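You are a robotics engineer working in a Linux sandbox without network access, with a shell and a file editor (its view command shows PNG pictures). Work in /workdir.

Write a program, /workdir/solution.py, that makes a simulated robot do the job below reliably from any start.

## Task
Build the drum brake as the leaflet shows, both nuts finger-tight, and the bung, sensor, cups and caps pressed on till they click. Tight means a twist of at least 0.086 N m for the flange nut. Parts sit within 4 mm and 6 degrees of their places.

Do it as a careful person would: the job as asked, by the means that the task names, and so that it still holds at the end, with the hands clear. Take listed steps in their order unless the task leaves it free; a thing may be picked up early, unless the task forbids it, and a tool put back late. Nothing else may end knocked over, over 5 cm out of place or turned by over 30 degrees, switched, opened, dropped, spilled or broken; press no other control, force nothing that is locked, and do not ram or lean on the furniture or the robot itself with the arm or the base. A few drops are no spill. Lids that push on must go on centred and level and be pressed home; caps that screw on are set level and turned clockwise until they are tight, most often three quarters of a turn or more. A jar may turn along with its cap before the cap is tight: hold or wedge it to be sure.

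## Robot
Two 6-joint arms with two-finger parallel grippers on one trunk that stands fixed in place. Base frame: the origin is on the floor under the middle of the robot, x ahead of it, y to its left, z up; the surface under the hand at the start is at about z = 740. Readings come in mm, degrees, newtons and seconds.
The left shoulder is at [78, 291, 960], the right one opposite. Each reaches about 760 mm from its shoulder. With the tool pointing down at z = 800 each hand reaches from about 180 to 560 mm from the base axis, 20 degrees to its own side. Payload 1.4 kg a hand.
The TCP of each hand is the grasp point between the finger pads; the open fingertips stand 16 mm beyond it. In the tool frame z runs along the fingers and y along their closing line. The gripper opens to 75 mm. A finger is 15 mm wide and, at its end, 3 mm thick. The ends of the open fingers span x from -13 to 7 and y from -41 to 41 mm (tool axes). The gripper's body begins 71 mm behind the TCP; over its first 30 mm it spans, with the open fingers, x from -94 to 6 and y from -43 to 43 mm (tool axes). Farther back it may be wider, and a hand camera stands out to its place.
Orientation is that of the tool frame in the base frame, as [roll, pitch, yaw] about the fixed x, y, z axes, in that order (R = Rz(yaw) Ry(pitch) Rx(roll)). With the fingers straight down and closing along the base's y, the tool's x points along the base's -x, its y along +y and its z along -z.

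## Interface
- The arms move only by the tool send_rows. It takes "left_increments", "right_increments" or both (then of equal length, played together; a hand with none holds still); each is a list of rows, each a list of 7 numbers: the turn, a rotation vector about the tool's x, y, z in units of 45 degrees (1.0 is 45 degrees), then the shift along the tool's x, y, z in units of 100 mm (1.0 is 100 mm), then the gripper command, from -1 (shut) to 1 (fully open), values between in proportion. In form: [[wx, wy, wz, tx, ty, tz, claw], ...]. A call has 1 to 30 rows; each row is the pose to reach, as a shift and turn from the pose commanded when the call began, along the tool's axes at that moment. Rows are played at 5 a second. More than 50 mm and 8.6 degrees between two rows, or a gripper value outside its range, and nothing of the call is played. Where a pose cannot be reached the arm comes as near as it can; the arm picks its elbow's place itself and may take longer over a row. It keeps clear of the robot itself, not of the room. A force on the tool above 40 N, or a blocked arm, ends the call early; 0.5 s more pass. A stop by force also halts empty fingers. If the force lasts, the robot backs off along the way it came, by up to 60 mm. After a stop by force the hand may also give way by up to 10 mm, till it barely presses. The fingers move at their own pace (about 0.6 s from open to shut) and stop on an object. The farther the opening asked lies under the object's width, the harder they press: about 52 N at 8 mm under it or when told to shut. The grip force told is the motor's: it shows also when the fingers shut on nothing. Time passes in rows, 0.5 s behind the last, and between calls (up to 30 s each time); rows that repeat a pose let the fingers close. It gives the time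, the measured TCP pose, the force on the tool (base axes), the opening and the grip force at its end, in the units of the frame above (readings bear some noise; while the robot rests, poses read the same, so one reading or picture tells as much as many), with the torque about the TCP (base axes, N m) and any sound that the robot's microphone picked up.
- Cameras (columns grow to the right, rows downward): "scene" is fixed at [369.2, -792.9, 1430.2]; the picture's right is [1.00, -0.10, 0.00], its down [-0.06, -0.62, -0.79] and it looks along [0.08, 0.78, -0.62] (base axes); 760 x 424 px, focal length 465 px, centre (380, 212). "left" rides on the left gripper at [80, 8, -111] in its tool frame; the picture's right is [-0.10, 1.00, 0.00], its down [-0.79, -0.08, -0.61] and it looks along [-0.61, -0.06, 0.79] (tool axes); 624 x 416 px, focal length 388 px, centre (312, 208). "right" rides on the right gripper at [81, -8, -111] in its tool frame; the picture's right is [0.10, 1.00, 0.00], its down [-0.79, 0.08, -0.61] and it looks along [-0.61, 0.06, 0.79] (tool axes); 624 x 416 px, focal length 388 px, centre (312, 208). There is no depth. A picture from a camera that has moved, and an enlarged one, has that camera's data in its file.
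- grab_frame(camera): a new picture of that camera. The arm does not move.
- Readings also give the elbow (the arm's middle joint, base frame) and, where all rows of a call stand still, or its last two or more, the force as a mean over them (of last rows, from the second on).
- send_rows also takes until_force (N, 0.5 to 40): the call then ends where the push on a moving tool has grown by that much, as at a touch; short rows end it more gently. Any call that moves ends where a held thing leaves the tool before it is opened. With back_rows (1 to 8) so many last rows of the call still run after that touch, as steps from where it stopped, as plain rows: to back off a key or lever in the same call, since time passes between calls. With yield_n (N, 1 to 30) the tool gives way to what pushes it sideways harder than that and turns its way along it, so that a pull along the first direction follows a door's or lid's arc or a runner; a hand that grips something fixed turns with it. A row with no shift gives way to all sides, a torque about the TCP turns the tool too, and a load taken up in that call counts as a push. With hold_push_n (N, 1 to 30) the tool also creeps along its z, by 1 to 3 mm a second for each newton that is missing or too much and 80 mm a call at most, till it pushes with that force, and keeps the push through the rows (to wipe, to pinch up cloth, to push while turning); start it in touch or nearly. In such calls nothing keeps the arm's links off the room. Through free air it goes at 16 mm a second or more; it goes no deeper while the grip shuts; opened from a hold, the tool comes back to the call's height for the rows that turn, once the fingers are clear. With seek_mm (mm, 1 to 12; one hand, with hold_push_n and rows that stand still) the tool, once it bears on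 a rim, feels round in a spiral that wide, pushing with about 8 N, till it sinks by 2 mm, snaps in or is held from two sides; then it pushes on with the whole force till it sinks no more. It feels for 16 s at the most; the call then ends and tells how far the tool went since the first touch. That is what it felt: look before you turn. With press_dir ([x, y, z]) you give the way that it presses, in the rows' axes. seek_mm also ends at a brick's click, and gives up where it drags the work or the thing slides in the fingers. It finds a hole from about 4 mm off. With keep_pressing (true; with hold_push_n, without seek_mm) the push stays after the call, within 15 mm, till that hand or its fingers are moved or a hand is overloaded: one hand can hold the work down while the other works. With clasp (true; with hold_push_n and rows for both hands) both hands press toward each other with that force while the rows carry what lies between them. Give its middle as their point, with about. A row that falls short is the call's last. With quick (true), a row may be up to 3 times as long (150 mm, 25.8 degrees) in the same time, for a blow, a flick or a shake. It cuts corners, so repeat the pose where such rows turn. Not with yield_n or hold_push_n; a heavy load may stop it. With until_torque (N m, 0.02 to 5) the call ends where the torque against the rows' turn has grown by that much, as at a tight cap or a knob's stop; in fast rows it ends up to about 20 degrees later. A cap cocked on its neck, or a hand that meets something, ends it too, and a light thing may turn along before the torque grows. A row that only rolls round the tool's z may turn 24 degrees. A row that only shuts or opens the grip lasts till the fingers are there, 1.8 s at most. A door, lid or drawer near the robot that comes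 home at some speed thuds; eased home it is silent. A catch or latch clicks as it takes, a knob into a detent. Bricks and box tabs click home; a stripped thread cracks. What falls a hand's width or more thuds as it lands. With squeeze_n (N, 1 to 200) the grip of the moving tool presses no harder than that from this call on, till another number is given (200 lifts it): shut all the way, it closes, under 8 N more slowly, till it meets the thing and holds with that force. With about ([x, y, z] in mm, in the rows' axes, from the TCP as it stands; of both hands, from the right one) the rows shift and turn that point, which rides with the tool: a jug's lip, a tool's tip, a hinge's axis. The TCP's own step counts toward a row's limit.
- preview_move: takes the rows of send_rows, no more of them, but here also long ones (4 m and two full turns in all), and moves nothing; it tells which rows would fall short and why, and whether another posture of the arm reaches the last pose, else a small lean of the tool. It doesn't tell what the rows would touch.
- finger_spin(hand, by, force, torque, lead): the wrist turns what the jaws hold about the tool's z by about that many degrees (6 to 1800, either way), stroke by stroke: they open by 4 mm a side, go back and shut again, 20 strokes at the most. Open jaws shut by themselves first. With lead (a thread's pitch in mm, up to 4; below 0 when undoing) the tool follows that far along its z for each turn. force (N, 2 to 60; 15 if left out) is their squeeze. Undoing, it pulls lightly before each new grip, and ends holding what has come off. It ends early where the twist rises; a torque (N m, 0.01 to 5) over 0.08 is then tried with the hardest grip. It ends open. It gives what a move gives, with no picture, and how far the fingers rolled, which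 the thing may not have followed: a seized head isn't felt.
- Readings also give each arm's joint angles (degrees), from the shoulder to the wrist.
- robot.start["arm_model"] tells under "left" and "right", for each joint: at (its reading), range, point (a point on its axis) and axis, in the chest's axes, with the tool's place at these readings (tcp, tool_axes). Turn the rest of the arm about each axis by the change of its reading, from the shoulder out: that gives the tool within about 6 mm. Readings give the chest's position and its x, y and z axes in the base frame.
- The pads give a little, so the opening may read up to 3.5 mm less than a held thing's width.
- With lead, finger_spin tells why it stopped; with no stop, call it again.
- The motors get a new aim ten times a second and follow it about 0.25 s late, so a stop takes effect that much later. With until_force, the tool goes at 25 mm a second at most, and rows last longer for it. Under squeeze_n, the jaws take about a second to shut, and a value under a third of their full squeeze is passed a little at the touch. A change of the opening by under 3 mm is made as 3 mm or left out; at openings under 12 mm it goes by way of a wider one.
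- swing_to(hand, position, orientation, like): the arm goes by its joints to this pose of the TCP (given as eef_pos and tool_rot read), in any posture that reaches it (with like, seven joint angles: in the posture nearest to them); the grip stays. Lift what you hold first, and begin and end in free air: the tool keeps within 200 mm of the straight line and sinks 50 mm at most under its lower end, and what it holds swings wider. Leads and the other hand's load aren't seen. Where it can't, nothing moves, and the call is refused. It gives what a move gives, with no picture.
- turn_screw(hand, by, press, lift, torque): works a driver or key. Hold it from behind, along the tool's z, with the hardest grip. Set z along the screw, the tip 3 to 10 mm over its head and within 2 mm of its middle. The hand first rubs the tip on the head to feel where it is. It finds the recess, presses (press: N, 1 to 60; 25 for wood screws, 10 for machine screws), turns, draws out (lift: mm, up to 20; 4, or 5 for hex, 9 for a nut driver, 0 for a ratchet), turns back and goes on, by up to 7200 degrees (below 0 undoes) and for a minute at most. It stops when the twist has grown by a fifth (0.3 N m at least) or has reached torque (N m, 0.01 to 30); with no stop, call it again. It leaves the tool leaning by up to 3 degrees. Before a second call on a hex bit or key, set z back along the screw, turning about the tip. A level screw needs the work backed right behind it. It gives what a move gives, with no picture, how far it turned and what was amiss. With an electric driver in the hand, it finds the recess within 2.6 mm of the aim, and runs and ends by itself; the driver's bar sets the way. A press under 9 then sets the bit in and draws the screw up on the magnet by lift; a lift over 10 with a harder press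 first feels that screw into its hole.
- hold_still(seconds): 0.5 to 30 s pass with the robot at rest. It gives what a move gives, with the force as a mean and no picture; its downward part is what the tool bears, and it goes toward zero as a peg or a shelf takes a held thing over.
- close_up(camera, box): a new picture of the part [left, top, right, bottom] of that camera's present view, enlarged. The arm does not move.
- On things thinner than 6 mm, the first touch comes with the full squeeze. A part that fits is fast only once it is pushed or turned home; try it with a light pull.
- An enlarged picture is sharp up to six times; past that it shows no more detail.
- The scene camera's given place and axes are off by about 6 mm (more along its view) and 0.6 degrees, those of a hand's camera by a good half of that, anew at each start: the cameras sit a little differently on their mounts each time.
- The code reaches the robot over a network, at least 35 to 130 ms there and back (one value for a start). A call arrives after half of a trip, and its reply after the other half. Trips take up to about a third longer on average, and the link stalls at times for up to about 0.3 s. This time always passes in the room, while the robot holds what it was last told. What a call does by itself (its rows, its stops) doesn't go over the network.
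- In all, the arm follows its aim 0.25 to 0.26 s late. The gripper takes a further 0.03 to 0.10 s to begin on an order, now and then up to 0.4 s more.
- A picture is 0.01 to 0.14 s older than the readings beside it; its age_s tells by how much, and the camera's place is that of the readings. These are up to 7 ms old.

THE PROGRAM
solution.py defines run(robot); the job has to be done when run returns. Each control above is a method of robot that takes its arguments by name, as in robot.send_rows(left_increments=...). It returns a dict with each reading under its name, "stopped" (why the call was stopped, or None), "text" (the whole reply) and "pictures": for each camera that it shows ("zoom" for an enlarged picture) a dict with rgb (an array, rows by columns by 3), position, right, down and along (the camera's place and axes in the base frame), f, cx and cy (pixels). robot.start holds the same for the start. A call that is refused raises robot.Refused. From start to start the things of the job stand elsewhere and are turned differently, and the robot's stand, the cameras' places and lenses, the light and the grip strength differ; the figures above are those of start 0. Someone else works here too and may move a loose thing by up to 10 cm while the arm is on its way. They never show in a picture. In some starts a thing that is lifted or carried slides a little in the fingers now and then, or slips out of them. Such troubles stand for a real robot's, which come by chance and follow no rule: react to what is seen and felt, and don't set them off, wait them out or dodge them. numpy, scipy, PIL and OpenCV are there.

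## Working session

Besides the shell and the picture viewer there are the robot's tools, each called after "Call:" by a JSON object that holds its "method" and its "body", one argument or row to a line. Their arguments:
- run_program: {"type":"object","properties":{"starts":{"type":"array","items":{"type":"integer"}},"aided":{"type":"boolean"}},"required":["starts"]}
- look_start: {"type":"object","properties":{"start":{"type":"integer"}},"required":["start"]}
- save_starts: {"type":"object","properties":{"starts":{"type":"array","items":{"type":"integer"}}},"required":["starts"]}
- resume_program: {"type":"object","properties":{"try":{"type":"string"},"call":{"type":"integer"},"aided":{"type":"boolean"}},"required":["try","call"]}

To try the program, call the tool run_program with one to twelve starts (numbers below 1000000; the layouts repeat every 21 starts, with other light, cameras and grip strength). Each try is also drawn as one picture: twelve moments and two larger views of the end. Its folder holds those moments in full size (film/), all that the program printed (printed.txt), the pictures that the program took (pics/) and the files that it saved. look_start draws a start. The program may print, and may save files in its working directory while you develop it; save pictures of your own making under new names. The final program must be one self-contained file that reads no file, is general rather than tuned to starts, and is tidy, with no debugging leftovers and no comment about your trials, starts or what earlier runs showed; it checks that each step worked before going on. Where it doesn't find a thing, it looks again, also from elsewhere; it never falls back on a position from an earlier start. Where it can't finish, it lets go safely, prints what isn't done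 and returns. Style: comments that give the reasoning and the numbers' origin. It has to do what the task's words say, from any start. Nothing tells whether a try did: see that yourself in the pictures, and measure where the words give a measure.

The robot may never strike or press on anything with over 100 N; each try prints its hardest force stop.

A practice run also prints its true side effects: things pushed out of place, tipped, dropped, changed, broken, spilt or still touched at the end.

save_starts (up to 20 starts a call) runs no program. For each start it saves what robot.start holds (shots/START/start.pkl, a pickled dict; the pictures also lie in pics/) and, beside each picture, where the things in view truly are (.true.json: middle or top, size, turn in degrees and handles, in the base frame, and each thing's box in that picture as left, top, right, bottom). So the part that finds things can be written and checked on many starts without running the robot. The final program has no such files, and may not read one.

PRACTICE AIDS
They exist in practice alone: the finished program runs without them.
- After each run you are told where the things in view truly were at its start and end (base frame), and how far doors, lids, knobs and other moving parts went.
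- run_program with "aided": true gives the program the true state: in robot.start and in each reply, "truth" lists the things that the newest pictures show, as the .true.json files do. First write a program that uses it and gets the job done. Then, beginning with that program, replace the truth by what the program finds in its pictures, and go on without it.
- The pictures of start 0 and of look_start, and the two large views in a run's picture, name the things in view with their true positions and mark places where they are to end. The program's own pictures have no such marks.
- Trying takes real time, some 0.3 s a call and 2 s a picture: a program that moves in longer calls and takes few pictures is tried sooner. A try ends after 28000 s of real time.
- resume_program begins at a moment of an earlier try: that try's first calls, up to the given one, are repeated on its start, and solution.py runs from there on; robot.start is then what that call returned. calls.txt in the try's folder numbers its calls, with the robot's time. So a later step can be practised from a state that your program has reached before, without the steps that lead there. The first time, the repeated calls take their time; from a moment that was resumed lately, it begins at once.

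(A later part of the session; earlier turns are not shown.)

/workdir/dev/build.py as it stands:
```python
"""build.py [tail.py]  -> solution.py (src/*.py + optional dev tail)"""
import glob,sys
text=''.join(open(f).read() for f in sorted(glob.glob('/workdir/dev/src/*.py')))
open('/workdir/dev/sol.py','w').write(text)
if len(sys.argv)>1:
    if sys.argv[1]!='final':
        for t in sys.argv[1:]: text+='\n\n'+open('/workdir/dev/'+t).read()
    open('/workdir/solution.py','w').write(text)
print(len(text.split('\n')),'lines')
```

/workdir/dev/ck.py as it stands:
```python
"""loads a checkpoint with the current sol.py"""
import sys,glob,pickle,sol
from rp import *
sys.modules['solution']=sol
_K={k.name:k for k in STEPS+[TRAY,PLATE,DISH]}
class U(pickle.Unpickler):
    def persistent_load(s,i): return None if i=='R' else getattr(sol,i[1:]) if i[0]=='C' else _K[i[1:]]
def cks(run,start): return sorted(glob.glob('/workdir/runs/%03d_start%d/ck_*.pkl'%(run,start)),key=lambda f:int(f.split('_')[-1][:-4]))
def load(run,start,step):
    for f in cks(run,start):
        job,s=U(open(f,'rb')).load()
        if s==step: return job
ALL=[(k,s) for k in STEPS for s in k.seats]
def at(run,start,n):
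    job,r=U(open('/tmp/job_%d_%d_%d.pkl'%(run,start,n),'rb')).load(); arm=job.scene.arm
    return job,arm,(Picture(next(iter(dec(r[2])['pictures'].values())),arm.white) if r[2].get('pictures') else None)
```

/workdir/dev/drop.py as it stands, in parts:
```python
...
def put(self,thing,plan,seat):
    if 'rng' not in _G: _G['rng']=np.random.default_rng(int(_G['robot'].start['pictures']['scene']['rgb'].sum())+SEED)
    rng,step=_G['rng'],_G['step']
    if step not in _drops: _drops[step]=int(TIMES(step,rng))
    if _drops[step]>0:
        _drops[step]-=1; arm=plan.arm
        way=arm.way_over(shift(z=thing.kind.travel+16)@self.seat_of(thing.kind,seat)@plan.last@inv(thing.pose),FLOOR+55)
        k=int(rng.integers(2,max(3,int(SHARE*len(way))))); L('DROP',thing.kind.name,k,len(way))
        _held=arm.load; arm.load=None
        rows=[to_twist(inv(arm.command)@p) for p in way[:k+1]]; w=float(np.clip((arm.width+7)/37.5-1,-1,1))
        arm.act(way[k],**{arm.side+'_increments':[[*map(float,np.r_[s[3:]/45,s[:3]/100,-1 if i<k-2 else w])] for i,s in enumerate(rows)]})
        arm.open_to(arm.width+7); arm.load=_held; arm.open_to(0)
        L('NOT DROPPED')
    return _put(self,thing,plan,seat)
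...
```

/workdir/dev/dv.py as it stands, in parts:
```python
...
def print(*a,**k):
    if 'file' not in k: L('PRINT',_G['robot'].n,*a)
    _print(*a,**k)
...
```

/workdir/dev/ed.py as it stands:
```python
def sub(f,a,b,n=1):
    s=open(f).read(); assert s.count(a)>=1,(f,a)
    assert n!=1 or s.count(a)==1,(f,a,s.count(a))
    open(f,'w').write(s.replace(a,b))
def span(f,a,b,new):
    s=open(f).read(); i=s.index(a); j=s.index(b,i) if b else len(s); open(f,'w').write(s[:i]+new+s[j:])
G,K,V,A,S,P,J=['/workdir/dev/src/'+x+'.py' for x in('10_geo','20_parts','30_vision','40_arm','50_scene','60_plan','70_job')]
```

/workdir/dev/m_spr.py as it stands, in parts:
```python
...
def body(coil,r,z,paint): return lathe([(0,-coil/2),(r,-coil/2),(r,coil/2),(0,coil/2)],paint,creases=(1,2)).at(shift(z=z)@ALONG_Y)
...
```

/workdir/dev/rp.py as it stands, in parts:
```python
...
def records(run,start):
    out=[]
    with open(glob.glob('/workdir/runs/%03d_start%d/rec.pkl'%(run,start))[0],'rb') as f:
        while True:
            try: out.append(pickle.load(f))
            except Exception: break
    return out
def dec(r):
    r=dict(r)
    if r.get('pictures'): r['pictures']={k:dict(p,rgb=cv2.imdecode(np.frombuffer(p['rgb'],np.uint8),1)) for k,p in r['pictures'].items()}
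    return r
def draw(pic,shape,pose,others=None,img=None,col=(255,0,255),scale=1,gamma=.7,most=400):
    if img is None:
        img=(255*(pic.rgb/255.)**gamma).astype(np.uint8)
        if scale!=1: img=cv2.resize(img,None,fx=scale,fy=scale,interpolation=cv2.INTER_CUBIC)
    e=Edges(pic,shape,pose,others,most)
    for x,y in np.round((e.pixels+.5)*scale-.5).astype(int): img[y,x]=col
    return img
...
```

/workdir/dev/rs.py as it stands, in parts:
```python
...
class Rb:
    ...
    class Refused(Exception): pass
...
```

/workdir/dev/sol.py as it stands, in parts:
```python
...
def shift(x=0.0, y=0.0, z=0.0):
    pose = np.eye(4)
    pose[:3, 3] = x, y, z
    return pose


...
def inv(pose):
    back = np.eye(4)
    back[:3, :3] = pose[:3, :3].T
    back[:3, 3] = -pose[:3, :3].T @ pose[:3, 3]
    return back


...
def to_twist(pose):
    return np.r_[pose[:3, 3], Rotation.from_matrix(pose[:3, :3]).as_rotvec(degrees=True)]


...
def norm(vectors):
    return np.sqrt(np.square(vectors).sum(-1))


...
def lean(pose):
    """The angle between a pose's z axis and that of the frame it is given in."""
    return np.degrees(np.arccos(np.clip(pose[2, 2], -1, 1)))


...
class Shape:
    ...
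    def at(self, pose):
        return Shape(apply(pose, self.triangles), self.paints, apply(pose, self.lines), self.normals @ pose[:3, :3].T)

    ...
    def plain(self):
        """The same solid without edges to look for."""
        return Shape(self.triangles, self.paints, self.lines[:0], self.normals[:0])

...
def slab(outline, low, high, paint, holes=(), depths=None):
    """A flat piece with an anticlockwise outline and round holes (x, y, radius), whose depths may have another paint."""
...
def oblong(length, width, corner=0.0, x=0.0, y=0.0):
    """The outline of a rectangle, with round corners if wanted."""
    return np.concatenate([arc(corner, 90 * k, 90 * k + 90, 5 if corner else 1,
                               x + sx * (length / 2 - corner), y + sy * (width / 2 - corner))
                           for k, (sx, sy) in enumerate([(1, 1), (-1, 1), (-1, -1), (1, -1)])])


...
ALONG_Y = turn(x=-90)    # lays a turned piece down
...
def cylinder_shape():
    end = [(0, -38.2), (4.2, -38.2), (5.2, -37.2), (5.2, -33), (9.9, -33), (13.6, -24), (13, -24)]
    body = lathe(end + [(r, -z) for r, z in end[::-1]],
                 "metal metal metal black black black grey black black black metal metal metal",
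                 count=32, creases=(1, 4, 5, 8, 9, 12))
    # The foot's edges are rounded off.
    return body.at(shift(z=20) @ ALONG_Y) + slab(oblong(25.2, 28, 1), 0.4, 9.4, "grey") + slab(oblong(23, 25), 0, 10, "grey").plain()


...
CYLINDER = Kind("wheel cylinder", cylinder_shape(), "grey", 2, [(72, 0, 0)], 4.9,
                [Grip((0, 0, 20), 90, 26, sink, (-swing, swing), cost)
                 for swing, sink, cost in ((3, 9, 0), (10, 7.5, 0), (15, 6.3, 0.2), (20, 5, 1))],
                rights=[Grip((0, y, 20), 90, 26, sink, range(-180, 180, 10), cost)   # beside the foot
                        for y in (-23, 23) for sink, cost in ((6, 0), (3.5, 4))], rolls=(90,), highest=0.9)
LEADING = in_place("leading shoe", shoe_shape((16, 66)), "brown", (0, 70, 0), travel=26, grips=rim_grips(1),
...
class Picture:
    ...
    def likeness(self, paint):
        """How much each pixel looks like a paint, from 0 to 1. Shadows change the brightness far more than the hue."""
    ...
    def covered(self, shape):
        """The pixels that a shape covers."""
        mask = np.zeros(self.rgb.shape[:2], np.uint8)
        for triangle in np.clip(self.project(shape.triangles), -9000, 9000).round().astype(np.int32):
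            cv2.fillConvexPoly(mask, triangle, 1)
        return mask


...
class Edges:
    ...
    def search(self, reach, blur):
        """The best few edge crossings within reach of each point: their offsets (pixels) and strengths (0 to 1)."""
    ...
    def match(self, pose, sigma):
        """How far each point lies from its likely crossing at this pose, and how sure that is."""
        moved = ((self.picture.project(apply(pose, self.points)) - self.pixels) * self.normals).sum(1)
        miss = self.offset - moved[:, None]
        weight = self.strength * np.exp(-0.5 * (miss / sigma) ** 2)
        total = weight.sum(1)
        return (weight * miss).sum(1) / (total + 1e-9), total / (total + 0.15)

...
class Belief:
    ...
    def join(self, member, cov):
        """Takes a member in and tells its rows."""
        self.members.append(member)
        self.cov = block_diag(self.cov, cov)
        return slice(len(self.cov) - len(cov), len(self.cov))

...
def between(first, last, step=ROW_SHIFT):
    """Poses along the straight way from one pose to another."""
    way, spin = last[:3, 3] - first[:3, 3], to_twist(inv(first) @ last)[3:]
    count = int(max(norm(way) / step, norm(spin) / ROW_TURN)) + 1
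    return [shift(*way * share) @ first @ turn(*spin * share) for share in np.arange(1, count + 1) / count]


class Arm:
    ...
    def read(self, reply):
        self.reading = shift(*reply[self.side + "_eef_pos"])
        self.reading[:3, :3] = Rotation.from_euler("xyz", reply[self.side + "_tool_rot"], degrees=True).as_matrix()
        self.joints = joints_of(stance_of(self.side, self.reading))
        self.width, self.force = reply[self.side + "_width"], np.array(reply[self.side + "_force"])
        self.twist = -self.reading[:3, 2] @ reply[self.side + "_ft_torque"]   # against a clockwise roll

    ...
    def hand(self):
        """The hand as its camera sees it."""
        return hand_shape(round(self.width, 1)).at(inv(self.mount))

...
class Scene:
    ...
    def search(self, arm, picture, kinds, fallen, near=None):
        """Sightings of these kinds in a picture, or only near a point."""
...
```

```bash
cd /workdir/dev; for s in 21 50 44 57 35 33; do echo -n "$s: "; awk '/ travel /{n=$1} /^CLOSER/{printf "%d ", n+1}' ../runs/047_start$s/log.txt; echo; done; grep -n "CYLINDER = " -A3 ../runs/046_start43/solution.py; grep -n "def cylinder_shape" -A8 ../runs/046_start43/solution.py; ls /tmp/job_*
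```

```text
21: 69 94 114 140 163 178 200 217 234 254 272 291 307 323 
50: 61 84 102 122 140 158 174 211 234 
44: 66 
57: 97 106 
35: 70 86 90 94 98 104 108 132 140 
33: 101 118 137 141 145 149 153 157 161 185 191 
400:CYLINDER = Kind("wheel cylinder", cylinder_shape(), "grey", 2, [(72, 0, 0)], 4.5,
401-                bar_grips(20.4, 26, 4.5, (0,), (-20, -10, 0, 10, 20)), rolls=(90, 135, 180), highest=0.5,
402-                rights=bar_grips(20.4, 26, 3, (-23, 23), range(-180, 180, 10)))   # beside the foot
403-LEADING = in_place("leading shoe", shoe_shape((16, 66)), "brown", (0, 70, 0), travel=26, grips=rim_grips(1),
261:def cylinder_shape():
262-    end = [(0, -38), (4, -38), (5, -37), (5, -33), (9.9, -33), (13.6, -24), (13, -24)]
263-    body = lathe(end + [(r, -z) for r, z in end[::-1]],
264-                 "metal metal metal black black black grey black black black metal metal metal",
265-                 count=32, creases=(1, 4, 5, 8, 9, 12))
266-    return body.at(shift(z=20.4) @ ALONG_Y) + slab(oblong(26, 28, 1), 0, 10, "grey")
267-
268-
269-def shoe_shape(third_pin):
/tmp/job_46_57_165.pkl
/tmp/job_46_57_166.pkl
/tmp/job_46_57_168.pkl
/tmp/job_46_57_170.pkl
/tmp/job_46_57_190.pkl
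/tmp/job_46_57_196.pkl
/tmp/job_46_57_198.pkl
/tmp/job_47_33_101.pkl
/tmp/job_47_33_103.pkl
/tmp/job_47_33_105.pkl
/tmp/job_47_33_107.pkl
/tmp/job_47_33_118.pkl
/tmp/job_47_33_120.pkl
/tmp/job_47_33_122.pkl
/tmp/job_47_33_124.pkl
/tmp/job_47_33_126.pkl
/tmp/job_47_33_137.pkl
/tmp/job_47_33_141.pkl
```

```bash
cd /workdir/dev; (python3 rs.py 47 21 67 69 71 73 112 114 116 118 138 140 142 144 198 200 202 204 > /tmp/rs21.txt 2>&1 &) ; (python3 rs.py 47 50 82 84 86 88 100 102 120 122 124 126 > /tmp/rs50.txt 2>&1; python3 rs.py 47 44 64 66 68 70 >> /tmp/rs50.txt 2>&1 &) > /dev/null 2>&1 & 
for s in 44 57 35 33; do echo "######## $s"; grep -E "=====|plan|PRINT|FOUND|CONFIRM|DROP|CLOSER|TRUTH|WAY OUT|Error" ../runs/047_start$s/log.txt | sed -e 's/  */ /g' | sed -n '/===== 3/,$p' | cut -c1-150 | head -24; done
```

```text
######## 44
===== 3 wheel cylinder
plan wheel cylinder [342.0 218.0 740.0] 158 0 left cost 3.2 lean 22 w26 in 0 out 0 (array([ 6.7, -20.8, 64.1]), array([ 19.2, -10.4, 108.6])) (46, 46)
DROP wheel cylinder 9 17
PRINT 62 wheel cylinder: it has slipped out of the fingers
CLOSER wheel cylinder [455.6 141.9 753.1] 92 0.58 -> [456.5 140.4 753.2] 87 0.42
FOUND wheel cylinder [456.5 140.4 753.2] -54 87 score 0.42 rough
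CONFIRM wheel cylinder True [455.9 140.7 755.1] 110 94
 TRUTH wheel cylinder [456.0, 147.0, 753.0] -149.0 88
plan wheel cylinder [447.2 155.0 756.2] 110 94 NONE None 
WAY OUT leading shoe ('left cost 0.1 to', array([402.7, 227.4, 740.0]), 'lean 0 sink 7.0')
plan wheel cylinder [447.5 155.2 755.8] 111 94 NONE None 
WAY OUT leading shoe ('left cost 0.0 to', array([402.7, 227.4, 740.0]), 'lean 0 sink 7.0')
plan wheel cylinder [447.5 155.3 755.8] 111 94 NONE None 
WAY OUT leading shoe ('left cost 0.0 to', array([402.7, 227.4, 740.0]), 'lean 0 sink 7.0')
plan wheel cylinder [447.4 155.4 755.8] 111 94 NONE None 
WAY OUT leading shoe ('left cost 0.0 to', array([402.7, 227.4, 740.0]), 'lean 0 sink 7.0')
plan wheel cylinder [447.4 155.5 755.7] 111 94 NONE None 
WAY OUT leading shoe ('left cost 0.0 to', array([402.7, 227.4, 740.0]), 'lean 0 sink 7.0')
plan wheel cylinder [447.4 155.6 755.7] 111 94 NONE None 
WAY OUT leading shoe ('left cost 0.0 to', array([402.7, 227.4, 740.0]), 'lean 0 sink 7.0')
plan wheel cylinder [447.4 155.7 755.7] 111 94 NONE None 
WAY OUT leading shoe ('left cost 0.0 to', array([402.7, 227.4, 740.0]), 'lean 0 sink 7.0')
plan wheel cylinder [447.4 155.8 755.7] 111 94 NONE None 
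WAY OUT leading shoe ('left cost 0.0 to', array([402.7, 227.4, 740.0]), 'lean 0 sink 7.0')
######## 57
===== 3 wheel cylinder
plan wheel cylinder [345.6 221.8 740.0] 35 0 left cost 3.0 lean 22 w26 in 0 out 0 (array([-21.7, -2.1, -38.9]), array([ 19.2, -10.5, 108.3])) (46, 46)
DROP wheel cylinder 19 29
PRINT 64 wheel cylinder: a move was refused: row 1 steps farther than a row can; nothing moved
CLOSER wheel cylinder [ 548.3 -122.4 756.8] 0 0.43 -> [ 544.4 -105.8 785.3] 4 0.05
CLOSER wheel cylinder [352.3 338.4 760.1] 17 0.41 -> [347.8 359.1 755.7] 21 -0.06
===== False []
PRINT 131 Stopped: the wheel cylinder couldn't be fitted.
PRINT 132 Not fitted: wheel cylinder.
######## 35
===== 3 wheel cylinder
plan wheel cylinder [409.6 167.1 740.0] 164 0 left cost 4.4 lean 23 w26 in 0 out 0 (array([ 18.2, -14.7, 82.0]), array([ 22.8, -4.5, 109.3])) (46, 46)
DROP wheel cylinder 10 14
PRINT 66 wheel cylinder: a move was refused: row 1 steps farther than a row can; nothing moved
CLOSER wheel cylinder [434.3 164.3 756.8] 0 0.51 -> [436.4 162.8 756.8] 0 0.41
FOUND wheel cylinder [436.4 162.8 756.8] 94 0 score 0.41 
CONFIRM wheel cylinder True [435.5 163.4 756.6] 94 0
 TRUTH wheel cylinder [435.0, 168.0, 757.0] 4.0 0
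plan wheel cylinder [435.6 163.4 739.8] 94 0 left cost 3.9 lean 22 w26 in 0 out 0 (array([-12.1, -18.1, 11.1]), array([ 19.2, -10.4, 108.6])) (46, 46)
DROP wheel cylinder 17 26
PRINT 82 wheel cylinder: a move was refused: row 1 steps farther than a row can; nothing moved
CLOSER wheel cylinder [604.4 44.9 787.3] 9 0.39 -> [606.1 25.0 783.5] 19 0.23
CLOSER wheel cylinder [517.7 48.8 788.1] 13 0.37 -> [534.6 7.9 808.8] 1 0.12
CLOSER wheel cylinder [439.8 119.8 753.4] 88 0.41 -> [441.0 121.2 753.8] 92 0.09
CLOSER wheel cylinder [528.6 190.5 804.0] 81 0.43 -> [515.8 177.0 797.8] 97 0.05
CLOSER wheel cylinder [431.8 122.0 758.4] 11 0.38 -> [440.0 117.3 753.8] 90 0.16
CLOSER wheel cylinder [512.4 66.4 781.3] 16 0.41 -> [559.1 85.2 784.4] 85 0.08
CLOSER wheel cylinder [440.7 122.1 752.3] 97 0.54 -> [441.8 120.1 753.9] 82 0.09
CLOSER wheel cylinder [439.6 119.4 752.9] 91 0.40 -> [441.0 120.7 753.5] 89 0.12
===== False []
PRINT 161 Stopped: the wheel cylinder couldn't be fitted.
PRINT 162 Not fitted: wheel cylinder.
######## 33
===== 3 wheel cylinder
plan wheel cylinder [415.5 127.0 740.0] 24 0 left cost 4.7 lean 28 w26 in 0 out 0 (array([ 27.7, 4.2, -38.9]), array([ 26.5, -9.3, -64.7])) (46, 46) 
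DROP wheel cylinder 5 10
PRINT 89 wheel cylinder: it has slipped out of the fingers
CLOSER wheel cylinder [386.4 85.7 752.9] 93 0.47 -> [389.7 86.4 756.8] 0 0.37
FOUND wheel cylinder [389.7 86.4 756.8] 53 0 score 0.37 
CONFIRM wheel cylinder True [387.1 88.6 756.0] 53 0
 TRUTH wheel cylinder [385.0, 90.0, 753.0] -37.0 88
plan wheel cylinder [387.1 88.6 739.2] 53 0 left cost 4.8 lean 3 w26 in 0 out 0 (array([ 0.2, 3.0, -2.2]), array([ 1.8, 2.4, -36.0])) (46, 46) RELAY [
PRINT 114 wheel cylinder: the fingers didn't get hold of it
CLOSER wheel cylinder [387.2 92.8 756.8] 0 0.42 -> [387.7 88.9 755.2] 87 0.35
FOUND wheel cylinder [387.7 88.9 755.2] 46 87 score 0.35 rough
CONFIRM wheel cylinder True [387.3 88.7 756.2] 40 88
 TRUTH wheel cylinder [388.0, 93.0, 753.0] -37.0 88
plan wheel cylinder [377.1 75.3 755.6] 40 88 left cost 6.7 lean 52 w26 in 0 out 0 (array([ 2.5, -41.0, -16.1]), array([ 41.4, 34.6, -44.2])) (34, 34) 
PRINT 133 wheel cylinder: it has slipped out of the fingers
CLOSER wheel cylinder [392.9 75.3 756.8] 0 0.45 -> [393.2 72.9 757.3] 85 0.16
CLOSER wheel cylinder [392.4 76.3 756.8] 0 0.40 -> [395.5 71.6 755.7] 89 0.15
CLOSER wheel cylinder [393.5 75.5 756.8] 0 0.54 -> [397.2 70.5 756.0] 96 0.19
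CLOSER wheel cylinder [393.1 75.7 756.8] 0 0.41 -> [396.9 70.8 755.3] 96 0.17
CLOSER wheel cylinder [395.9 71.9 753.0] 96 0.41 -> [396.9 71.6 755.3] 96 0.15
CLOSER wheel cylinder [394.2 75.1 756.4] 83 0.37 -> [398.8 71.3 756.1] 96 0.20
CLOSER wheel cylinder [394.1 75.6 757.0] 85 0.42 -> [399.3 72.2 755.9] 96 0.21
CLOSER wheel cylinder [396.6 73.3 753.9] 88 0.47 -> [396.6 73.3 753.9] 88 0.00
```

```bash
cd /workdir/runs/047_start57; ls | grep -v "^o_" | head -30; ls film | head -20; cd /workdir/dev; cat rp.py | head -40; python3 - <<'E'
from rp import *
for s in (57,35):
    R=records(47,s)
    seen=None
    for i,r in enumerate(R):
        d=dec(r[2]) if r[2] else {}
        for x in (d.get('truth') or []):
            if 'cylinder' in x['name'] and (x['centre'],x['tilt'])!=seen:
                seen=(x['centre'],x['tilt']); print(s,i,x['centre'],x['yaw'],x['tilt'])
E
```

```text
calls.txt
ck_055.pkl
film
film.png
log.txt
pics
printed.txt
rec.pkl
solution.py
00_0s.png
01_28s.png
02_52s.png
03_76s.png
04_107s.png
05_130s.png
06_167s.png
07_211s.png
08_303s.png
09_406s.png
10_503s.png
11_626s.png
"""replay helpers"""
from sol import *
import pickle,glob,u,time
np.set_printoptions(suppress=True,precision=2,linewidth=200)
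def records(run,start):
    out=[]
    with open(glob.glob('/workdir/runs/%03d_start%d/rec.pkl'%(run,start))[0],'rb') as f:
        while True:
            try: out.append(pickle.load(f))
            except Exception: break
    return out
def dec(r):
    r=dict(r)
    if r.get('pictures'): r['pictures']={k:dict(p,rgb=cv2.imdecode(np.frombuffer(p['rgb'],np.uint8),1)) for k,p in r['pictures'].items()}
    return r
def draw(pic,shape,pose,others=None,img=None,col=(255,0,255),scale=1,gamma=.7,most=400):
    if img is None:
        img=(255*(pic.rgb/255.)**gamma).astype(np.uint8)
        if scale!=1: img=cv2.resize(img,None,fx=scale,fy=scale,interpolation=cv2.INTER_CUBIC)
    e=Edges(pic,shape,pose,others,most)
    for x,y in np.round((e.pixels+.5)*scale-.5).astype(int): img[y,x]=col
    return img
K={k.name:k for k in STEPS+[TRAY,PLATE]}
def measures(run,start,kind=None):
    R=records(run,start)
    for m in pickle.load(open('/tmp/meas_%d_%d.pkl'%(run,start),'rb')):
        if kind and m['kind']!=kind: continue
        m['pic']=Picture(next(iter(dec(R[m['i']][2])['pictures'].values())),m['white'])
        m['hand']=hand_shape(round(m['width'],1)).at(inv(m['mount']))
        m['around']=m['hand']+sum(K[n].shape.plain().at(p) for n,p in m['others'] if norm(p[:3,3]-m['pose'][:3,3])<170) if m['others'] and any(norm(p[:3,3]-m['pose'][:3,3])<170 for n,p in m['others']) else m['hand']
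        yield m
57 0 [344.0, 224.0, 757.0] -55.0 0
57 62 [343.0, 224.0, 758.0] -56.0 4
57 63 [346.0, 221.0, 787.0] -56.0 8
57 65 [77.0, 168.0, 59.0] -76.0 89
35 0 [407.0, 170.0, 757.0] -105.0 0
35 64 [410.0, 167.0, 758.0] -105.0 7
35 65 [404.0, 172.0, 789.0] -105.0 6
35 67 [435.0, 168.0, 757.0] 4.0 0
35 80 [435.0, 168.0, 758.0] 4.0 4
35 81 [438.0, 168.0, 787.0] 3.0 9
35 83 [439.0, 124.0, 755.0] 45.0 124
```

```bash
cd /workdir/dev; python3 - <<'E'
from ed import *
sub(K,'''    # The foot's edges are rounded off.
    return body.at(shift(z=20) @ ALONG_Y) + slab(oblong(25.2, 28, 1), 0.4, 9.4, "grey") + slab(oblong(23, 25), 0, 10, "grey").plain()
''','''    foot = slab(oblong(25.3, 28, 1), 0.4, 12, "grey") + slab(oblong(23, 25), 0, 12, "grey").plain()   # its edges are rounded
    return body.at(shift(z=20) @ ALONG_Y) + foot
''')
sub(K,"rolls=(90,), highest=0.9","rolls=(88, 120, 150, 180), highest=0.9")
sub(K,"((3, 9, 0), (10, 7.5, 0), (15, 6.3, 0.2), (20, 5, 1))","((3, 9, 0), (10, 6, 0), (15, 4.8, 1), (20, 3.6, 4))")
E
python3 build.py; cat /tmp/rs21.txt /tmp/rs50.txt; ls /tmp/job_47_* | wc -l
```

```text
2220 lines
Traceback (most recent call last):
  File "s", line 2326, in run
  File "s", line 2213, in run
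  File "s", line 2194, in build
  File "s", line 2264, in g
  File "s", line 2168, in fit
  File "s", line 2147, in advance
  File "s", line 2349, in put
  File "s", line 1000, in open_to
  File "s", line 989, in send
  File "s", line 2264, in g
  File "s", line 967, in act
  File "s", line 2233, in call
  File "/workdir/dev/rs.py", line 20, in call
    assert R[s.i][0]==name,(s.i,name,R[s.i][0]); return dec(R[s.i][2])
           ^^^^^^^^^^^^^^^
AssertionError: (67, 'send_rows', 'grab_frame')

Traceback (most recent call last):
  File "s", line 2326, in run
  File "s", line 2213, in run
  File "s", line 2194, in build
  File "s", line 2264, in g
  File "s", line 2168, in fit
  File "s", line 2147, in advance
  File "s", line 2349, in put
  File "s", line 1000, in open_to
  File "s", line 989, in send
  File "s", line 2264, in g
  File "s", line 967, in act
  File "s", line 2233, in call
  File "/workdir/dev/rs.py", line 20, in call
    assert R[s.i][0]==name,(s.i,name,R[s.i][0]); return dec(R[s.i][2])
           ^^^^^^^^^^^^^^^
AssertionError: (59, 'send_rows', 'grab_frame')

15
```

```bash
cd /workdir/dev; cat > h6.py <<'E'
"""true in-hand state of the cylinder in earlier aided runs: tilt after grip"""
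from rp import *
import glob,re
for d in sorted(glob.glob('/workdir/runs/047_*')):
    s=int(d.split('start')[1]); R=records(47,s); seen=None; out=[]
    for i,r in enumerate(R):
        if not r[2]: continue
        for x in (r[2].get('truth') or []):
            if 'cylinder' in x['name'] and (x['centre'],x['tilt'])!=seen:
                seen=(x['centre'],x['tilt']); out.append('%d:z%d/t%d'%(i,x['centre'][2],x['tilt']))
    print(s,' '.join(out))
E
python3 h6.py
```

```text
21 0:z757/t0 63:z758/t8 64:z788/t7 66:z753/t88 79:z754/t98 81:z754/t98 82:z785/t96 84:z847/t20 85:z770/t20 87:z764/t19 88:z760/t17 89:z757/t0 90:z757/t0 105:z758/t7 106:z787/t7 108:z786/t66 109:z781/t88 127:z808/t90 129:z765/t28 132:z763/t23 134:z753/t88 151:z754/t88 152:z785/t87 154:z775/t20 156:z766/t16 158:z759/t12 159:z757/t0 173:z758/t9 174:z757/t0 191:z758/t9 192:z791/t9 194:z753/t88 210:z754/t88 211:z753/t88 227:z754/t88 228:z753/t88 247:z754/t93 248:z753/t88 263:z753/t88 265:z753/t88 282:z753/t88 284:z753/t88 300:z753/t88 303:z753/t88 314:z753/t88 316:z753/t88 332:z753/t88 334:z753/t88
33 0:z757/t0 84:z759/t11 85:z790/t11 87:z753/t88 111:z754/t88 112:z753/t88 127:z753/t88 132:z754/t88 133:z753/t88
35 0:z757/t0 64:z758/t7 65:z789/t6 67:z757/t0 80:z758/t4 81:z787/t9 83:z755/t124
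44 0:z757/t0 57:z758/t4 58:z790/t8 60:z753/t88
50 0:z757/t0 55:z758/t4 56:z791/t3 58:z757/t0 75:z758/t5 76:z790/t6 78:z787/t126 95:z787/t122 96:z787/t119 111:z787/t120 113:z787/t117 114:z787/t113 115:z787/t111 116:z786/t107 117:z786/t106 118:z785/t83 133:z785/t88 134:z785/t83 151:z785/t83 167:z786/t72 168:z786/t75 169:z785/t2 170:z785/t1 185:z817/t3 187:z771/t3 189:z759/t1 190:z757/t1 191:z757/t0 199:z758/t5 200:z789/t4 202:z753/t88 222:z753/t88 223:z790/t88 225:z776/t23 227:z762/t21 228:z760/t18 229:z757/t0 230:z757/t0 248:z758/t6 249:z788/t5 251:z805/t5 254:z794/t6 256:z788/t5 258:z786/t6 262:z785/t0
57 0:z757/t0 62:z758/t4 63:z787/t8 65:z59/t89
```

```bash
cd /workdir/dev; cat > h7.py <<'E'
import glob,re
for d in sorted(glob.glob('/workdir/runs/0[34]*')):
    n=int(d.split('/')[-1][:3])
    if n<33 or n>46: continue
    try: t=open(d+'/log.txt').read()
    except: continue
    m=re.search(r'===== 3 wheel.*?(?=\n===== (True|False)|\Z)',t,re.S)
    if not m: continue
    L=[re.sub(r' +',' ',l).replace('[ ','[') for l in m[0].split('\n')]
    out=[]
    for i,l in enumerate(L):
        if l.startswith('plan'): out.append('|P '+re.sub(r'.*?(left|right) cost ([\d.]+) lean (\d+).*',r'\1 \2 l\3',l)[:24]+(' R' if 'RELAY' in l else ''))
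        if re.match(r'\d+ send',l) and re.search(r' w2[0-9]\.\d',l) and 'glide' in ''.join(L[i-1:i]):
            out.append('miss'+re.search(r'miss (\[.*?\])',L[i-1])[1]+' '+re.search(r' (w2[0-9]\.\d)',l)[1])
            nx=[x for x in L[i+1:i+4] if 'see wheel' in x]
            if nx: out.append(nx[0].replace(' see wheel cyli','').strip())
        if 'PRINT' in l: out.append('!!'+l[6:].replace('wheel cylinder: ','')[:30]+' <'+L[i-1][:32]+'>')
    print(d.split('/')[-1].replace('_start',':'),' '.join(out)[:330])
E
python3 h7.py
```

```text
035:1 |P left 3.6 l20 miss[0.4 -0.0 -0.5] w24.8 q0.75
035:13 |P left 3.5 l23 miss[-0.1 -0.2 -0.6] w25.0 q0.83 moved [0.4 -0.4 -0.7 0.4 -0.7 -0.2]
035:14 |P left 6.1 l27 miss[-0.6 0.1 -0.5] w25.2 q0.82 moved [0.5 0.7 -1.0 0.0 -0.4 -0.2]
035:16 |P left 4.3 l23 miss[0.1 -0.7 0.3] w25.2 q0.79
035:18 |P left 3.4 l23 miss[0.8 -0.7 -0.2] w25.0 q0.81 moved [0.1 -0.3 -0.1 0.2 -0.8 -0.4]
035:19 |P left 3.7 l23 miss[-0.2 0.7 -0.2] w25.2 q0.78
035:2 |P left 3.0 l23 miss[-0.1 0.2 0.3] w25.0 q0.81 moved [0.8 -0.2 -2.6 0.8 -0.6 0.0]
035:3 |P left 3.6 l27 miss[0.1 0.1 -0.0] w25.1 q0.80 moved [-0.3 0.1 -0.1 0.3 -0.9 -0.2]
036:27 |P left 3.8 l23 miss[-0.0 0.1 -0.4] w25.1 q0.77 moved [-0.4 0.2 -0.7 0.4 -0.7 -0.3]
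036:28 |P left 3.6 l23 miss[-0.4 -0.1 0.3] w25.1 q0.82 moved [-0.6 -1.0 -0.4 0.3 -0.5 0.2]
036:29 |P left 3.6 l23 miss[0.6 -0.2 0.6] w25.1 !!131 it has slipped out of the  <130 send l [392.7 200.6 774.1] r> |P left 3.5 l23 miss[1.2 -0.1 -0.3] w25.1 !!145 it has slipped out of the  <144 send l [397.8 197.7 774.4] r> |P left 2.9 l25 miss[1.2 -0.0 0.2] w25.1 q0.78 moved [0.9 1.2 0.3 0.0 -0.1 0.2]
036:32 |P left 3.9 l23 miss[0.3 -0.2 -0.2] w25.1 q0.78 moved [-0.4 -0.1 -0.1 0.3 -0.8 0.0]
036:33 |P left 4.2 l0 R miss[1.0 -0.2 -0.3] w25.2 q0.74 moved [0.3 -0.6 -1.4 0.6 0.0 0.1] |P left 2.7 l17 miss[1.0 -1.0 1.4] w25.2 q0.76 moved [-0.6 -0.1 -1.0 0.2 -0.5 0.2]
036:36 |P left 2.7 l23 miss[-0.2 0.1 0.2] w25.2 q0.82 moved [-0.0 -0.5 -0.2 0.3 -0.7 0.0]
036:37 |P left 4.2 l23 miss[-0.0 0.1 0.3] w25.0 q0.81
041:22 |P left 2.9 l23 !!140 it isn't where it was seen < see wheel cyli q0.00> |P left 3.0 l21 miss[-0.1 0.1 -0.1] w25.2 q0.73 moved [0.1 -0.7 -0.6 0.5 0.0 -0.6]
041:29 |P left 2.9 l23 miss[-1.1 -0.3 -0.8] w25.1 q0.74
041:33 |P left 3.7 l28 miss[-0.1 0.3 -0.8] w24.8 q0.58 moved [1.0 -1.8 -0.5 -0.2 -0.1 -0.9] !!182 it has slid too far in the < OFF [-8.5 3.3 8.7 0.5 0.7 0.1]> |P left 3.6 l25 miss[0.3 1.5 0.4] w24.8 q0.60 moved [1.1 -2.0 -0.6 -0.3 0.2 -0.8]
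041:35 |P left 3.5 l23 miss[-1.3 -0.5 -0.5] w25.2 q0.74 moved [-0.1 -1.1 -0.4 1.4 -0.2 0.2]
041:37 |P left 3.3 l23 miss[-0.2 0.4 -0.1] w25.0 q0.72 moved [0.2 -1.2 -1.0 0.8 -0.1 -0.3]
044:21 |P left 3.6 l25 miss[1.3 1.1 0.2] w25.1 q0.74 moved [0.3 -0.1 -1.1 0.8 -0.0 0.0]
044:33 |P left 3.7 l28 miss[0.3 -0.2 -1.3] w24.8 q0.57 moved [0.7 -1.5 -0.4 0.0 -0.2 -0.9]
044:35 |P left 3.6 l25 miss[-1.3 -0.7 -0.5] w25.2 q0.72 moved [0.0 -0.9 -0.6 1.4 -0.1 0.3] !!257 it doesn't go onto its sea <257 glide l by [1.0 -1.6 15.5] m> |P left 5.4 l23 miss[0.0 -1.2 0.1] w25.2 q0.73 moved [-0.2 -2.1 -0.7 1.0 -0.3 0.2] !!273 it has slipped out of the  < see wheel cyli q0.73 moved [-0.> |P plan wheel cylinder [477
044:38 |P left 3.3 l23 miss[0.4 0.1 0.4] w25.1 q0.74 moved [0.0 -0.7 -0.8 0.8 0.1 0.4]
044:39 |P left 3.0 l23 miss[-0.5 -0.1 0.3] w25.2 q0.75
044:40 |P left 3.0 l23 miss[0.1 -0.7 -0.4] w25.0 q0.71 moved [-0.2 0.7 -1.0 0.5 -0.1 0.1]
044:44 |P left 2.9 l21 miss[0.4 0.4 0.1] w25.1 q0.72 moved [0.2 -0.4 -1.1 0.9 0.2 -0.4]
044:45 |P left 3.5 l25 miss[-1.7 0.2 0.4] w24.9 q0.72 moved [-0.6 1.0 -1.2 1.5 1.0 -0.6]
044:48 |P left 3.2 l25 miss[0.0 -0.9 -0.9] w25.2 q0.70 moved [0.3 1.6 0.4 0.6 0.3 0.0] |P left 5.6 l23 R miss[-1.9 0.2 0.3] w25.2 q0.73 |P left 3.5 l25 miss[-0.0 -0.4 -0.6] w25.2 q0.74 moved [-1.3 -1.3 -0.3 0.9 0.0 0.1]
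044:49 |P left 2.9 l23 miss[-0.3 0.2 -0.4] w25.0 q0.74 moved [-0.1 -0.9 -0.5 0.9 -0.1 0.1]
045:35 |P left 3.6 l25 miss[-1.7 -0.7 -1.0] w25.1 q0.73 moved [-0.3 -1.3 -0.2 1.3 -0.1 0.3]
046:43 |P left 2.9 l21 miss[0.7 -0.3 0.2] w25.1 q0.73
046:46 |P left 2.9 l23 miss[0.7 0.9 -0.2] w25.2 q0.73 moved [0.2 -0.8 -1.1 0.6 0.0 0.2]
046:47 |P left 3.0 l21 miss[-0.8 0.5 -1.1] w25.2 q0.73 moved [-0.1 -0.3 -0.3 1.3 -0.2 -0.2]
046:50 |P left 2.9 l23 miss[-0.4 0.1 0.4] w25.2 q0.75 !!136 it has slipped out of the  < see wheel cyli q0.75> |P left 2.9 l23 miss[0.2 -0.1 -0.1] w25.2 q0.73 moved [-0.5 -1.1 -0.6 0.1 0.2 -0.0]
046:51 |P left 3.5 l23 miss[1.2 -0.8 0.1] w25.2 q0.73 moved [0.4 -0.4 -1.3 0.5 -0.0 -0.9]
046:52 |P left 2.8 l23 miss[-1.7 -1.0 -0.1] w25.2 q0.71
046:53 |P left 3.1 l23 !!140 it isn't where it was seen < see wheel cyli q0.06> |P left 2.9 l23 miss[-1.5 0.5 0.2] w25.0 q0.74
046:55 |P left 3.0 l23 miss[-0.4 -0.2 -0.3] w25.1 q0.70 moved [-0.1 0.9 -0.9 0.4 0.3 -0.0]
046:57 |P left 2.8 l23 miss[0.7 -0.1 -0.3] w25.0 q0.71 moved [-0.7 1.0 -0.2 0.2 0.0 -0.2] !!163 it has slipped out of the  < see wheel cyli q0.71 moved [-0.> |P plan wheel cylinder [440 |P plan wheel cylinder [440 miss[0.4 0.1 10.0] w26.2 |P plan wheel cylinder [440 !!190 it isn't where it was seen < see wheel cyli q0.42 moved [-5.>
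046:58 |P left 3.3 l23 miss[-0.4 -0.5 -0.6] w25.1 q0.71 moved [0.3 -1.3 -1.0 0.7 0.1 -0.3]
```

```bash
cd /workdir/dev; cat rec.py; python3 - <<'E'
from ed import *
sub('rs.py',"""            s.i+=1
""","""            rows=[v for x,v in k.items() if 'incre' in x]
            if rows and not k.get('quick') and np.linalg.norm(rows[0][0][3:6])>.5: raise s.Refused('far')
            s.i+=1
""")
sub('drop.py',"""        rows=[to_twist(inv(arm.command)@p) for p in way[:k+1]];""","""        way=between(arm.command,way[0])+way[1:]
        rows=[to_twist(inv(arm.command)@p) for p in way[:k+1]];""")
E
grep -n -B3 -A3 "DROP" ../runs/047_start21/log.txt | head -20; sed -n 60,70p ../runs/047_start21/calls.txt
```

```text
import pickle as _pk, time as _time
class Rec:
    """dev only: records every reply"""
    def __init__(s,robot):
        s.robot=robot; s.start=robot.start; s.Refused=robot.Refused; s.n=0; s.t=0; s.f=open('rec.pkl','wb'); s.put('start',{},robot.start)
    def put(s,name,kw,r):
        r=dict(r)
        if r.get('pictures'): r['pictures']={k:dict(p,rgb=cv2.imencode('.png',p['rgb'])[1].tobytes()) for k,p in r['pictures'].items()}
        _pk.dump((name,kw,r),s.f); s.f.flush()
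    def __getattr__(s,name):
        def call(**kw):
            r=getattr(s.robot,name)(**kw); s.n+=1; s.last=r; s.t=r.get("time_s",s.t); s.put(name,kw,r); return r
        return call
73-63  send l [450.5 299.6 774.3] r70 tw0.02 f[-1.2  1.0  5.4] w25.1
74-64  glide l by [ 0.0  0.0 40.0] miss [-2.7  3.4 -9.1] 1.7 f[ 0.1  1.1 -4.0] w25.1 {'until_force': 20.0}
75-    see wheel cyli q0.74 moved [ 0.1 -1.6 -0.8  1.3 -0.1 -0.1]
76:DROP wheel cylinder 12 21
77-PRINT 65 wheel cylinder: a move was refused: row 1 steps farther than a row can; nothing moved
78-66  travel l by [-19.2   2.4  94.8] miss [ 0.0 -0.4 -0.0] 0.5 f[-2.3  0.5  0.7] w75.0
79-    see backing pl q0.73 moved [-1.1 -0.4  0.2 -0.1  0.1 -0.1]
--
136-105  send l [329.6  42.7 775.1] r-34 tw-0.02 f[ 2.1 -0.5  5.7] w25.1
137-106  glide l by [ 0.0  0.0 40.0] miss [ 2.4 -2.0 -9.2] 0.8 f[ 0.4  0.4 -3.7] w25.1 {'until_force': 20.0}
138-    see wheel cyli q0.74 moved [-0.1  1.3  0.4  0.2  0.2 -0.7]
139:DROP wheel cylinder 25 33
140-108  send l [523.0  43.7 865.6] r96 tw-0.04 f[ 1.1 -0.4 -0.6] w32.1
141-109  send l [525.1  43.6 869.0] r96 tw-0.01 f[-2.1  0.3  0.2] w39.1
142-PRINT 110 wheel cylinder: it has slipped out of the fingers
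--
264-191  send l [335.0  38.4 775.0] r-28 tw-0.01 f[-0.4 -0.6  2.4] w25.1
265-192  glide l by [ 0.0  0.0 40.0] miss [ 2.4 -1.8 -6.6] 1.1 f[ 0.6  0.2 -3.3] w25.1 {'until_force': 20.0}
266-    see wheel cyli q0.73 moved [-0.3  1.1  0.2 -0.1  0.2 -0.6]
267:DROP wheel cylinder 15 32
60 159.9 s send_rows
61 160.0 s close_up
62 162.1 s send_rows
63 163.1 s send_rows
64 165.8 s send_rows
65 165.9 s close_up
66 171.2 s send_rows
67 171.3 s grab_frame
68 189.1 s send_rows
69 189.1 s close_up
70 198.0 s send_rows
```

```bash
cd /workdir/dev; (python3 rs.py 47 21 67 69 71 73 112 114 116 118 138 140 142 144 198 200 202 204 > /tmp/rs21.txt 2>&1 &) ; python3 rs.py 47 50 82 84 86 88 100 102 120 122 124 126 > /tmp/rs50.txt 2>&1; python3 rs.py 47 35 85 86 93 94 97 98 107 108 >> /tmp/rs50.txt 2>&1; cat /tmp/rs21.txt /tmp/rs50.txt; ls /tmp/job_47_* | wc -l
```

```text
wheel cylinder: a move was refused: far
wheel cylinder: it has slipped out of the fingers
wheel cylinder: it has slipped out of the fingers
wheel cylinder: it has slipped out of the fingers
ok
wheel cylinder: a move was refused: far
wheel cylinder: it has slipped out of the fingers
wheel cylinder: the fingers didn't get hold of it
wheel cylinder: the fingers didn't get hold of it
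ok
wheel cylinder: a move was refused: far
wheel cylinder: a move was refused: far
ok
49
```

```bash
cd /workdir/dev; cat > h3.py <<'E'
from ck import *
import sys
ims=[]
CASES=[(47,21,69,(526,292,753),-106,88),(47,21,114,(499,-17,781),-140,88),(47,21,140,(343,35,753),-90,88),(47,21,200,(340,16,753),-33,88),(47,33,101,(385,87,753),-37,88),(47,33,118,(388,90,753),-37,88),(47,33,137,(395,74,753),-37,88),
 (47,50,84,(463,92,787),-27,126),(47,50,102,(465,95,787),-27,119),(47,50,122,(465,92,785),-22,83),(47,35,94,(439,121,755),45,124),(47,35,108,(439,121,755),45,124)]
for run,st,n,c,yaw,tilt in CASES[int(sys.argv[1])::2]:
    job,arm,pic=at(run,st,n); sc=job.scene; kind=CYLINDER
    sc.things=[t for t in sc.things if t.kind is not CYLINDER]
    ss=sc.search(arm,pic,[CYLINDER],True,np.array(c,float)); rows=[]
    colour = pic.likeness(kind.paint) * (1 - pic.likeness("table"))
    for s in ss: rows.append((lean(s.place),s.score,(colour * pic.covered(kind.shape.at(inv(arm.camera) @ s.place))).sum(),s.middle-c,s.rough,s.place))
    rows=sorted(rows,key=lambda r:-r[1]*r[2])
    print(st,n,'true',tilt,' | '.join('%.0f %.2f %.0f %s'%(r[0],r[1],r[2]/100,r[3].round()) for r in rows[:3]), '|| best score', '%.0f %.2f'%max(rows,key=lambda r:r[1])[:2])
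    ims.append(cv2.resize(draw(pic,kind.shape,inv(arm.camera)@rows[0][5],arm.hand(),most=600),None,fx=.7,fy=.7,interpolation=cv2.INTER_AREA))
cv2.imwrite('../v/a%s.png'%sys.argv[1],np.vstack([np.hstack(ims[:3]),np.hstack(ims[3:])])[...,::-1])
E
python3 h3.py 0 > /tmp/a0.txt & python3 h3.py 1; wait; cat /tmp/a0.txt; python3 -c "
import cv2,numpy as np
cv2.imwrite('../v/a.png',np.vstack([cv2.imread('../v/a%d.png'%i) for i in (0,1)]))"
```

```text
21 114 true 88 86 0.61 142 [-2.  1.  1.] | 26 0.55 142 [-1.  0. -2.] | 26 0.55 142 [-1.  0. -2.] || best score 86 0.61
21 200 true 88 0 0.40 74 [-4. -1.  4.] | 174 0.27 73 [-4. -2.  3.] | 8 0.16 77 [-3. -1. -2.] || best score 0 0.40
33 118 true 88 87 0.37 99 [-0. -1.  2.] | 0 0.39 90 [1. 2. 4.] | 151 0.27 99 [1. 0. 5.] || best score 0 0.39
50 84 true 126 126 0.52 93 [ 0. -0. -0.] | 9 0.52 76 [ 1.  2. -6.] | 10 0.51 76 [ 1.  2. -5.] || best score 126 0.52
50 122 true 83 9 0.56 75 [ 3.  4. -5.] | 9 0.55 75 [ 2.  4. -5.] | 131 0.41 90 [ 3.  1. -0.] || best score 9 0.56
21 69 true 88 91 0.57 162 [ 2. -2. -0.] | 146 0.53 162 [ 0. -1.  3.] | 168 0.50 162 [-1. -1.  3.] || best score 91 0.57
21 140 true 88 88 0.49 101 [-4. -1.  0.] | 155 0.46 98 [-1. -2.  3.] | 0 0.44 98 [-1. -1.  4.] || best score 88 0.49
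33 101 true 88 87 0.37 99 [ 3. -4. -0.] | 0 0.38 92 [ 5. -1.  4.] | 151 0.31 99 [ 5. -2.  2.] || best score 0 0.38
33 137 true 88 143 0.20 120 [ 0. -2.  5.] | 89 0.17 120 [ 1. -4.  2.] | 87 0.19 98 [-2.  2.  3.] || best score 143 0.20
50 102 true 119 11 0.53 87 [ 1.  3. -6.] | 10 0.52 87 [ 0.  3. -5.] | 10 0.52 87 [ 1.  3. -6.] || best score 11 0.53
35 94 true 124 119 0.19 96 [2. 0. 1.] | 179 0.13 96 [-0.  3.  2.] | 90 0.09 95 [ 2.  0. -1.] || best score 119 0.19Traceback (most recent call last):
  File "/workdir/dev/h3.py", line 13, in <module>
    print(st,n,'true',tilt,' | '.join('%.0f %.2f %.0f %s'%(r[0],r[1],r[2]/100,r[3].round()) for r in rows[:3]), '|| best score', '%.0f %.2f'%max(rows,key=lambda r:r[1])[:2])
                                                                                                                                             ~~~^^^^^^^^^^^^^^^^^^^^^^^^
ValueError: max() iterable argument is empty
[ WARN:0@0.022] global loadsave.cpp:275 findDecoder imread_('../v/a1.png'): can't open/read file: check file path/integrity
Traceback (most recent call last):
  File "<string>", line 3, in <module>
    cv2.imwrite('../v/a.png',np.vstack([cv2.imread('../v/a%d.png'%i) for i in (0,1)]))
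                             ~~~~~~~~~^^^^^^^^^^^^^^^^^^^^^^^^^^^^^^^^^^^^^^^^^^^^^^^
ValueError: all the input arrays must have same number of dimensions, but the array at index 0 has 3 dimension(s) and the array at index 1 has 2 dimension(s)
```

View /workdir/v/a.png

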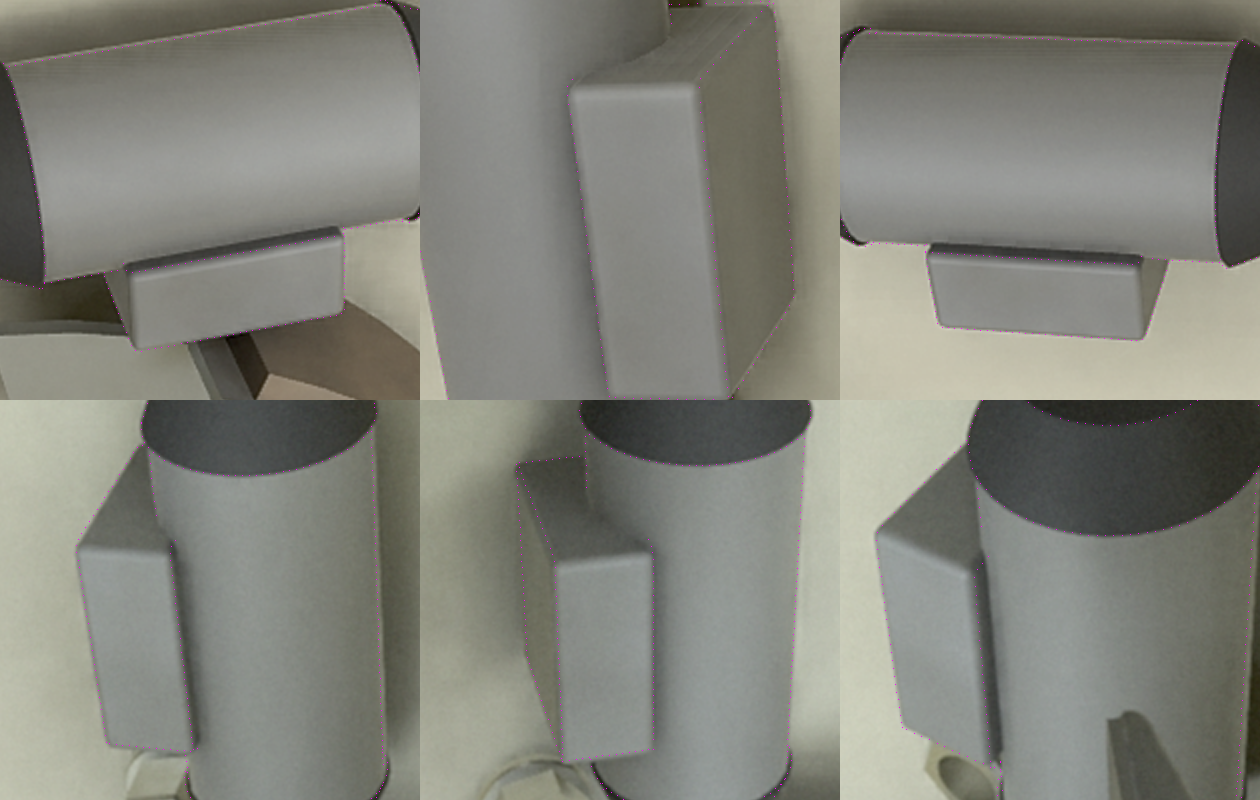

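```bash
cd /workdir/dev; python3 - <<'E'
from ed import *
sub('h3.py',"    print(st,n,","    if not rows: ims.append(cv2.resize(pic.rgb,None,fx=.7,fy=.7)); print(st,n,'none'); continue\n    print(st,n,")
E
python3 h3.py 1 | tail -1;  python3 -c "
import cv2,numpy as np
cv2.imwrite('../v/a.png',np.vstack([cv2.imread('../v/a%d.png'%i) for i in (0,1)]))"
```

```text
35 108 none
```

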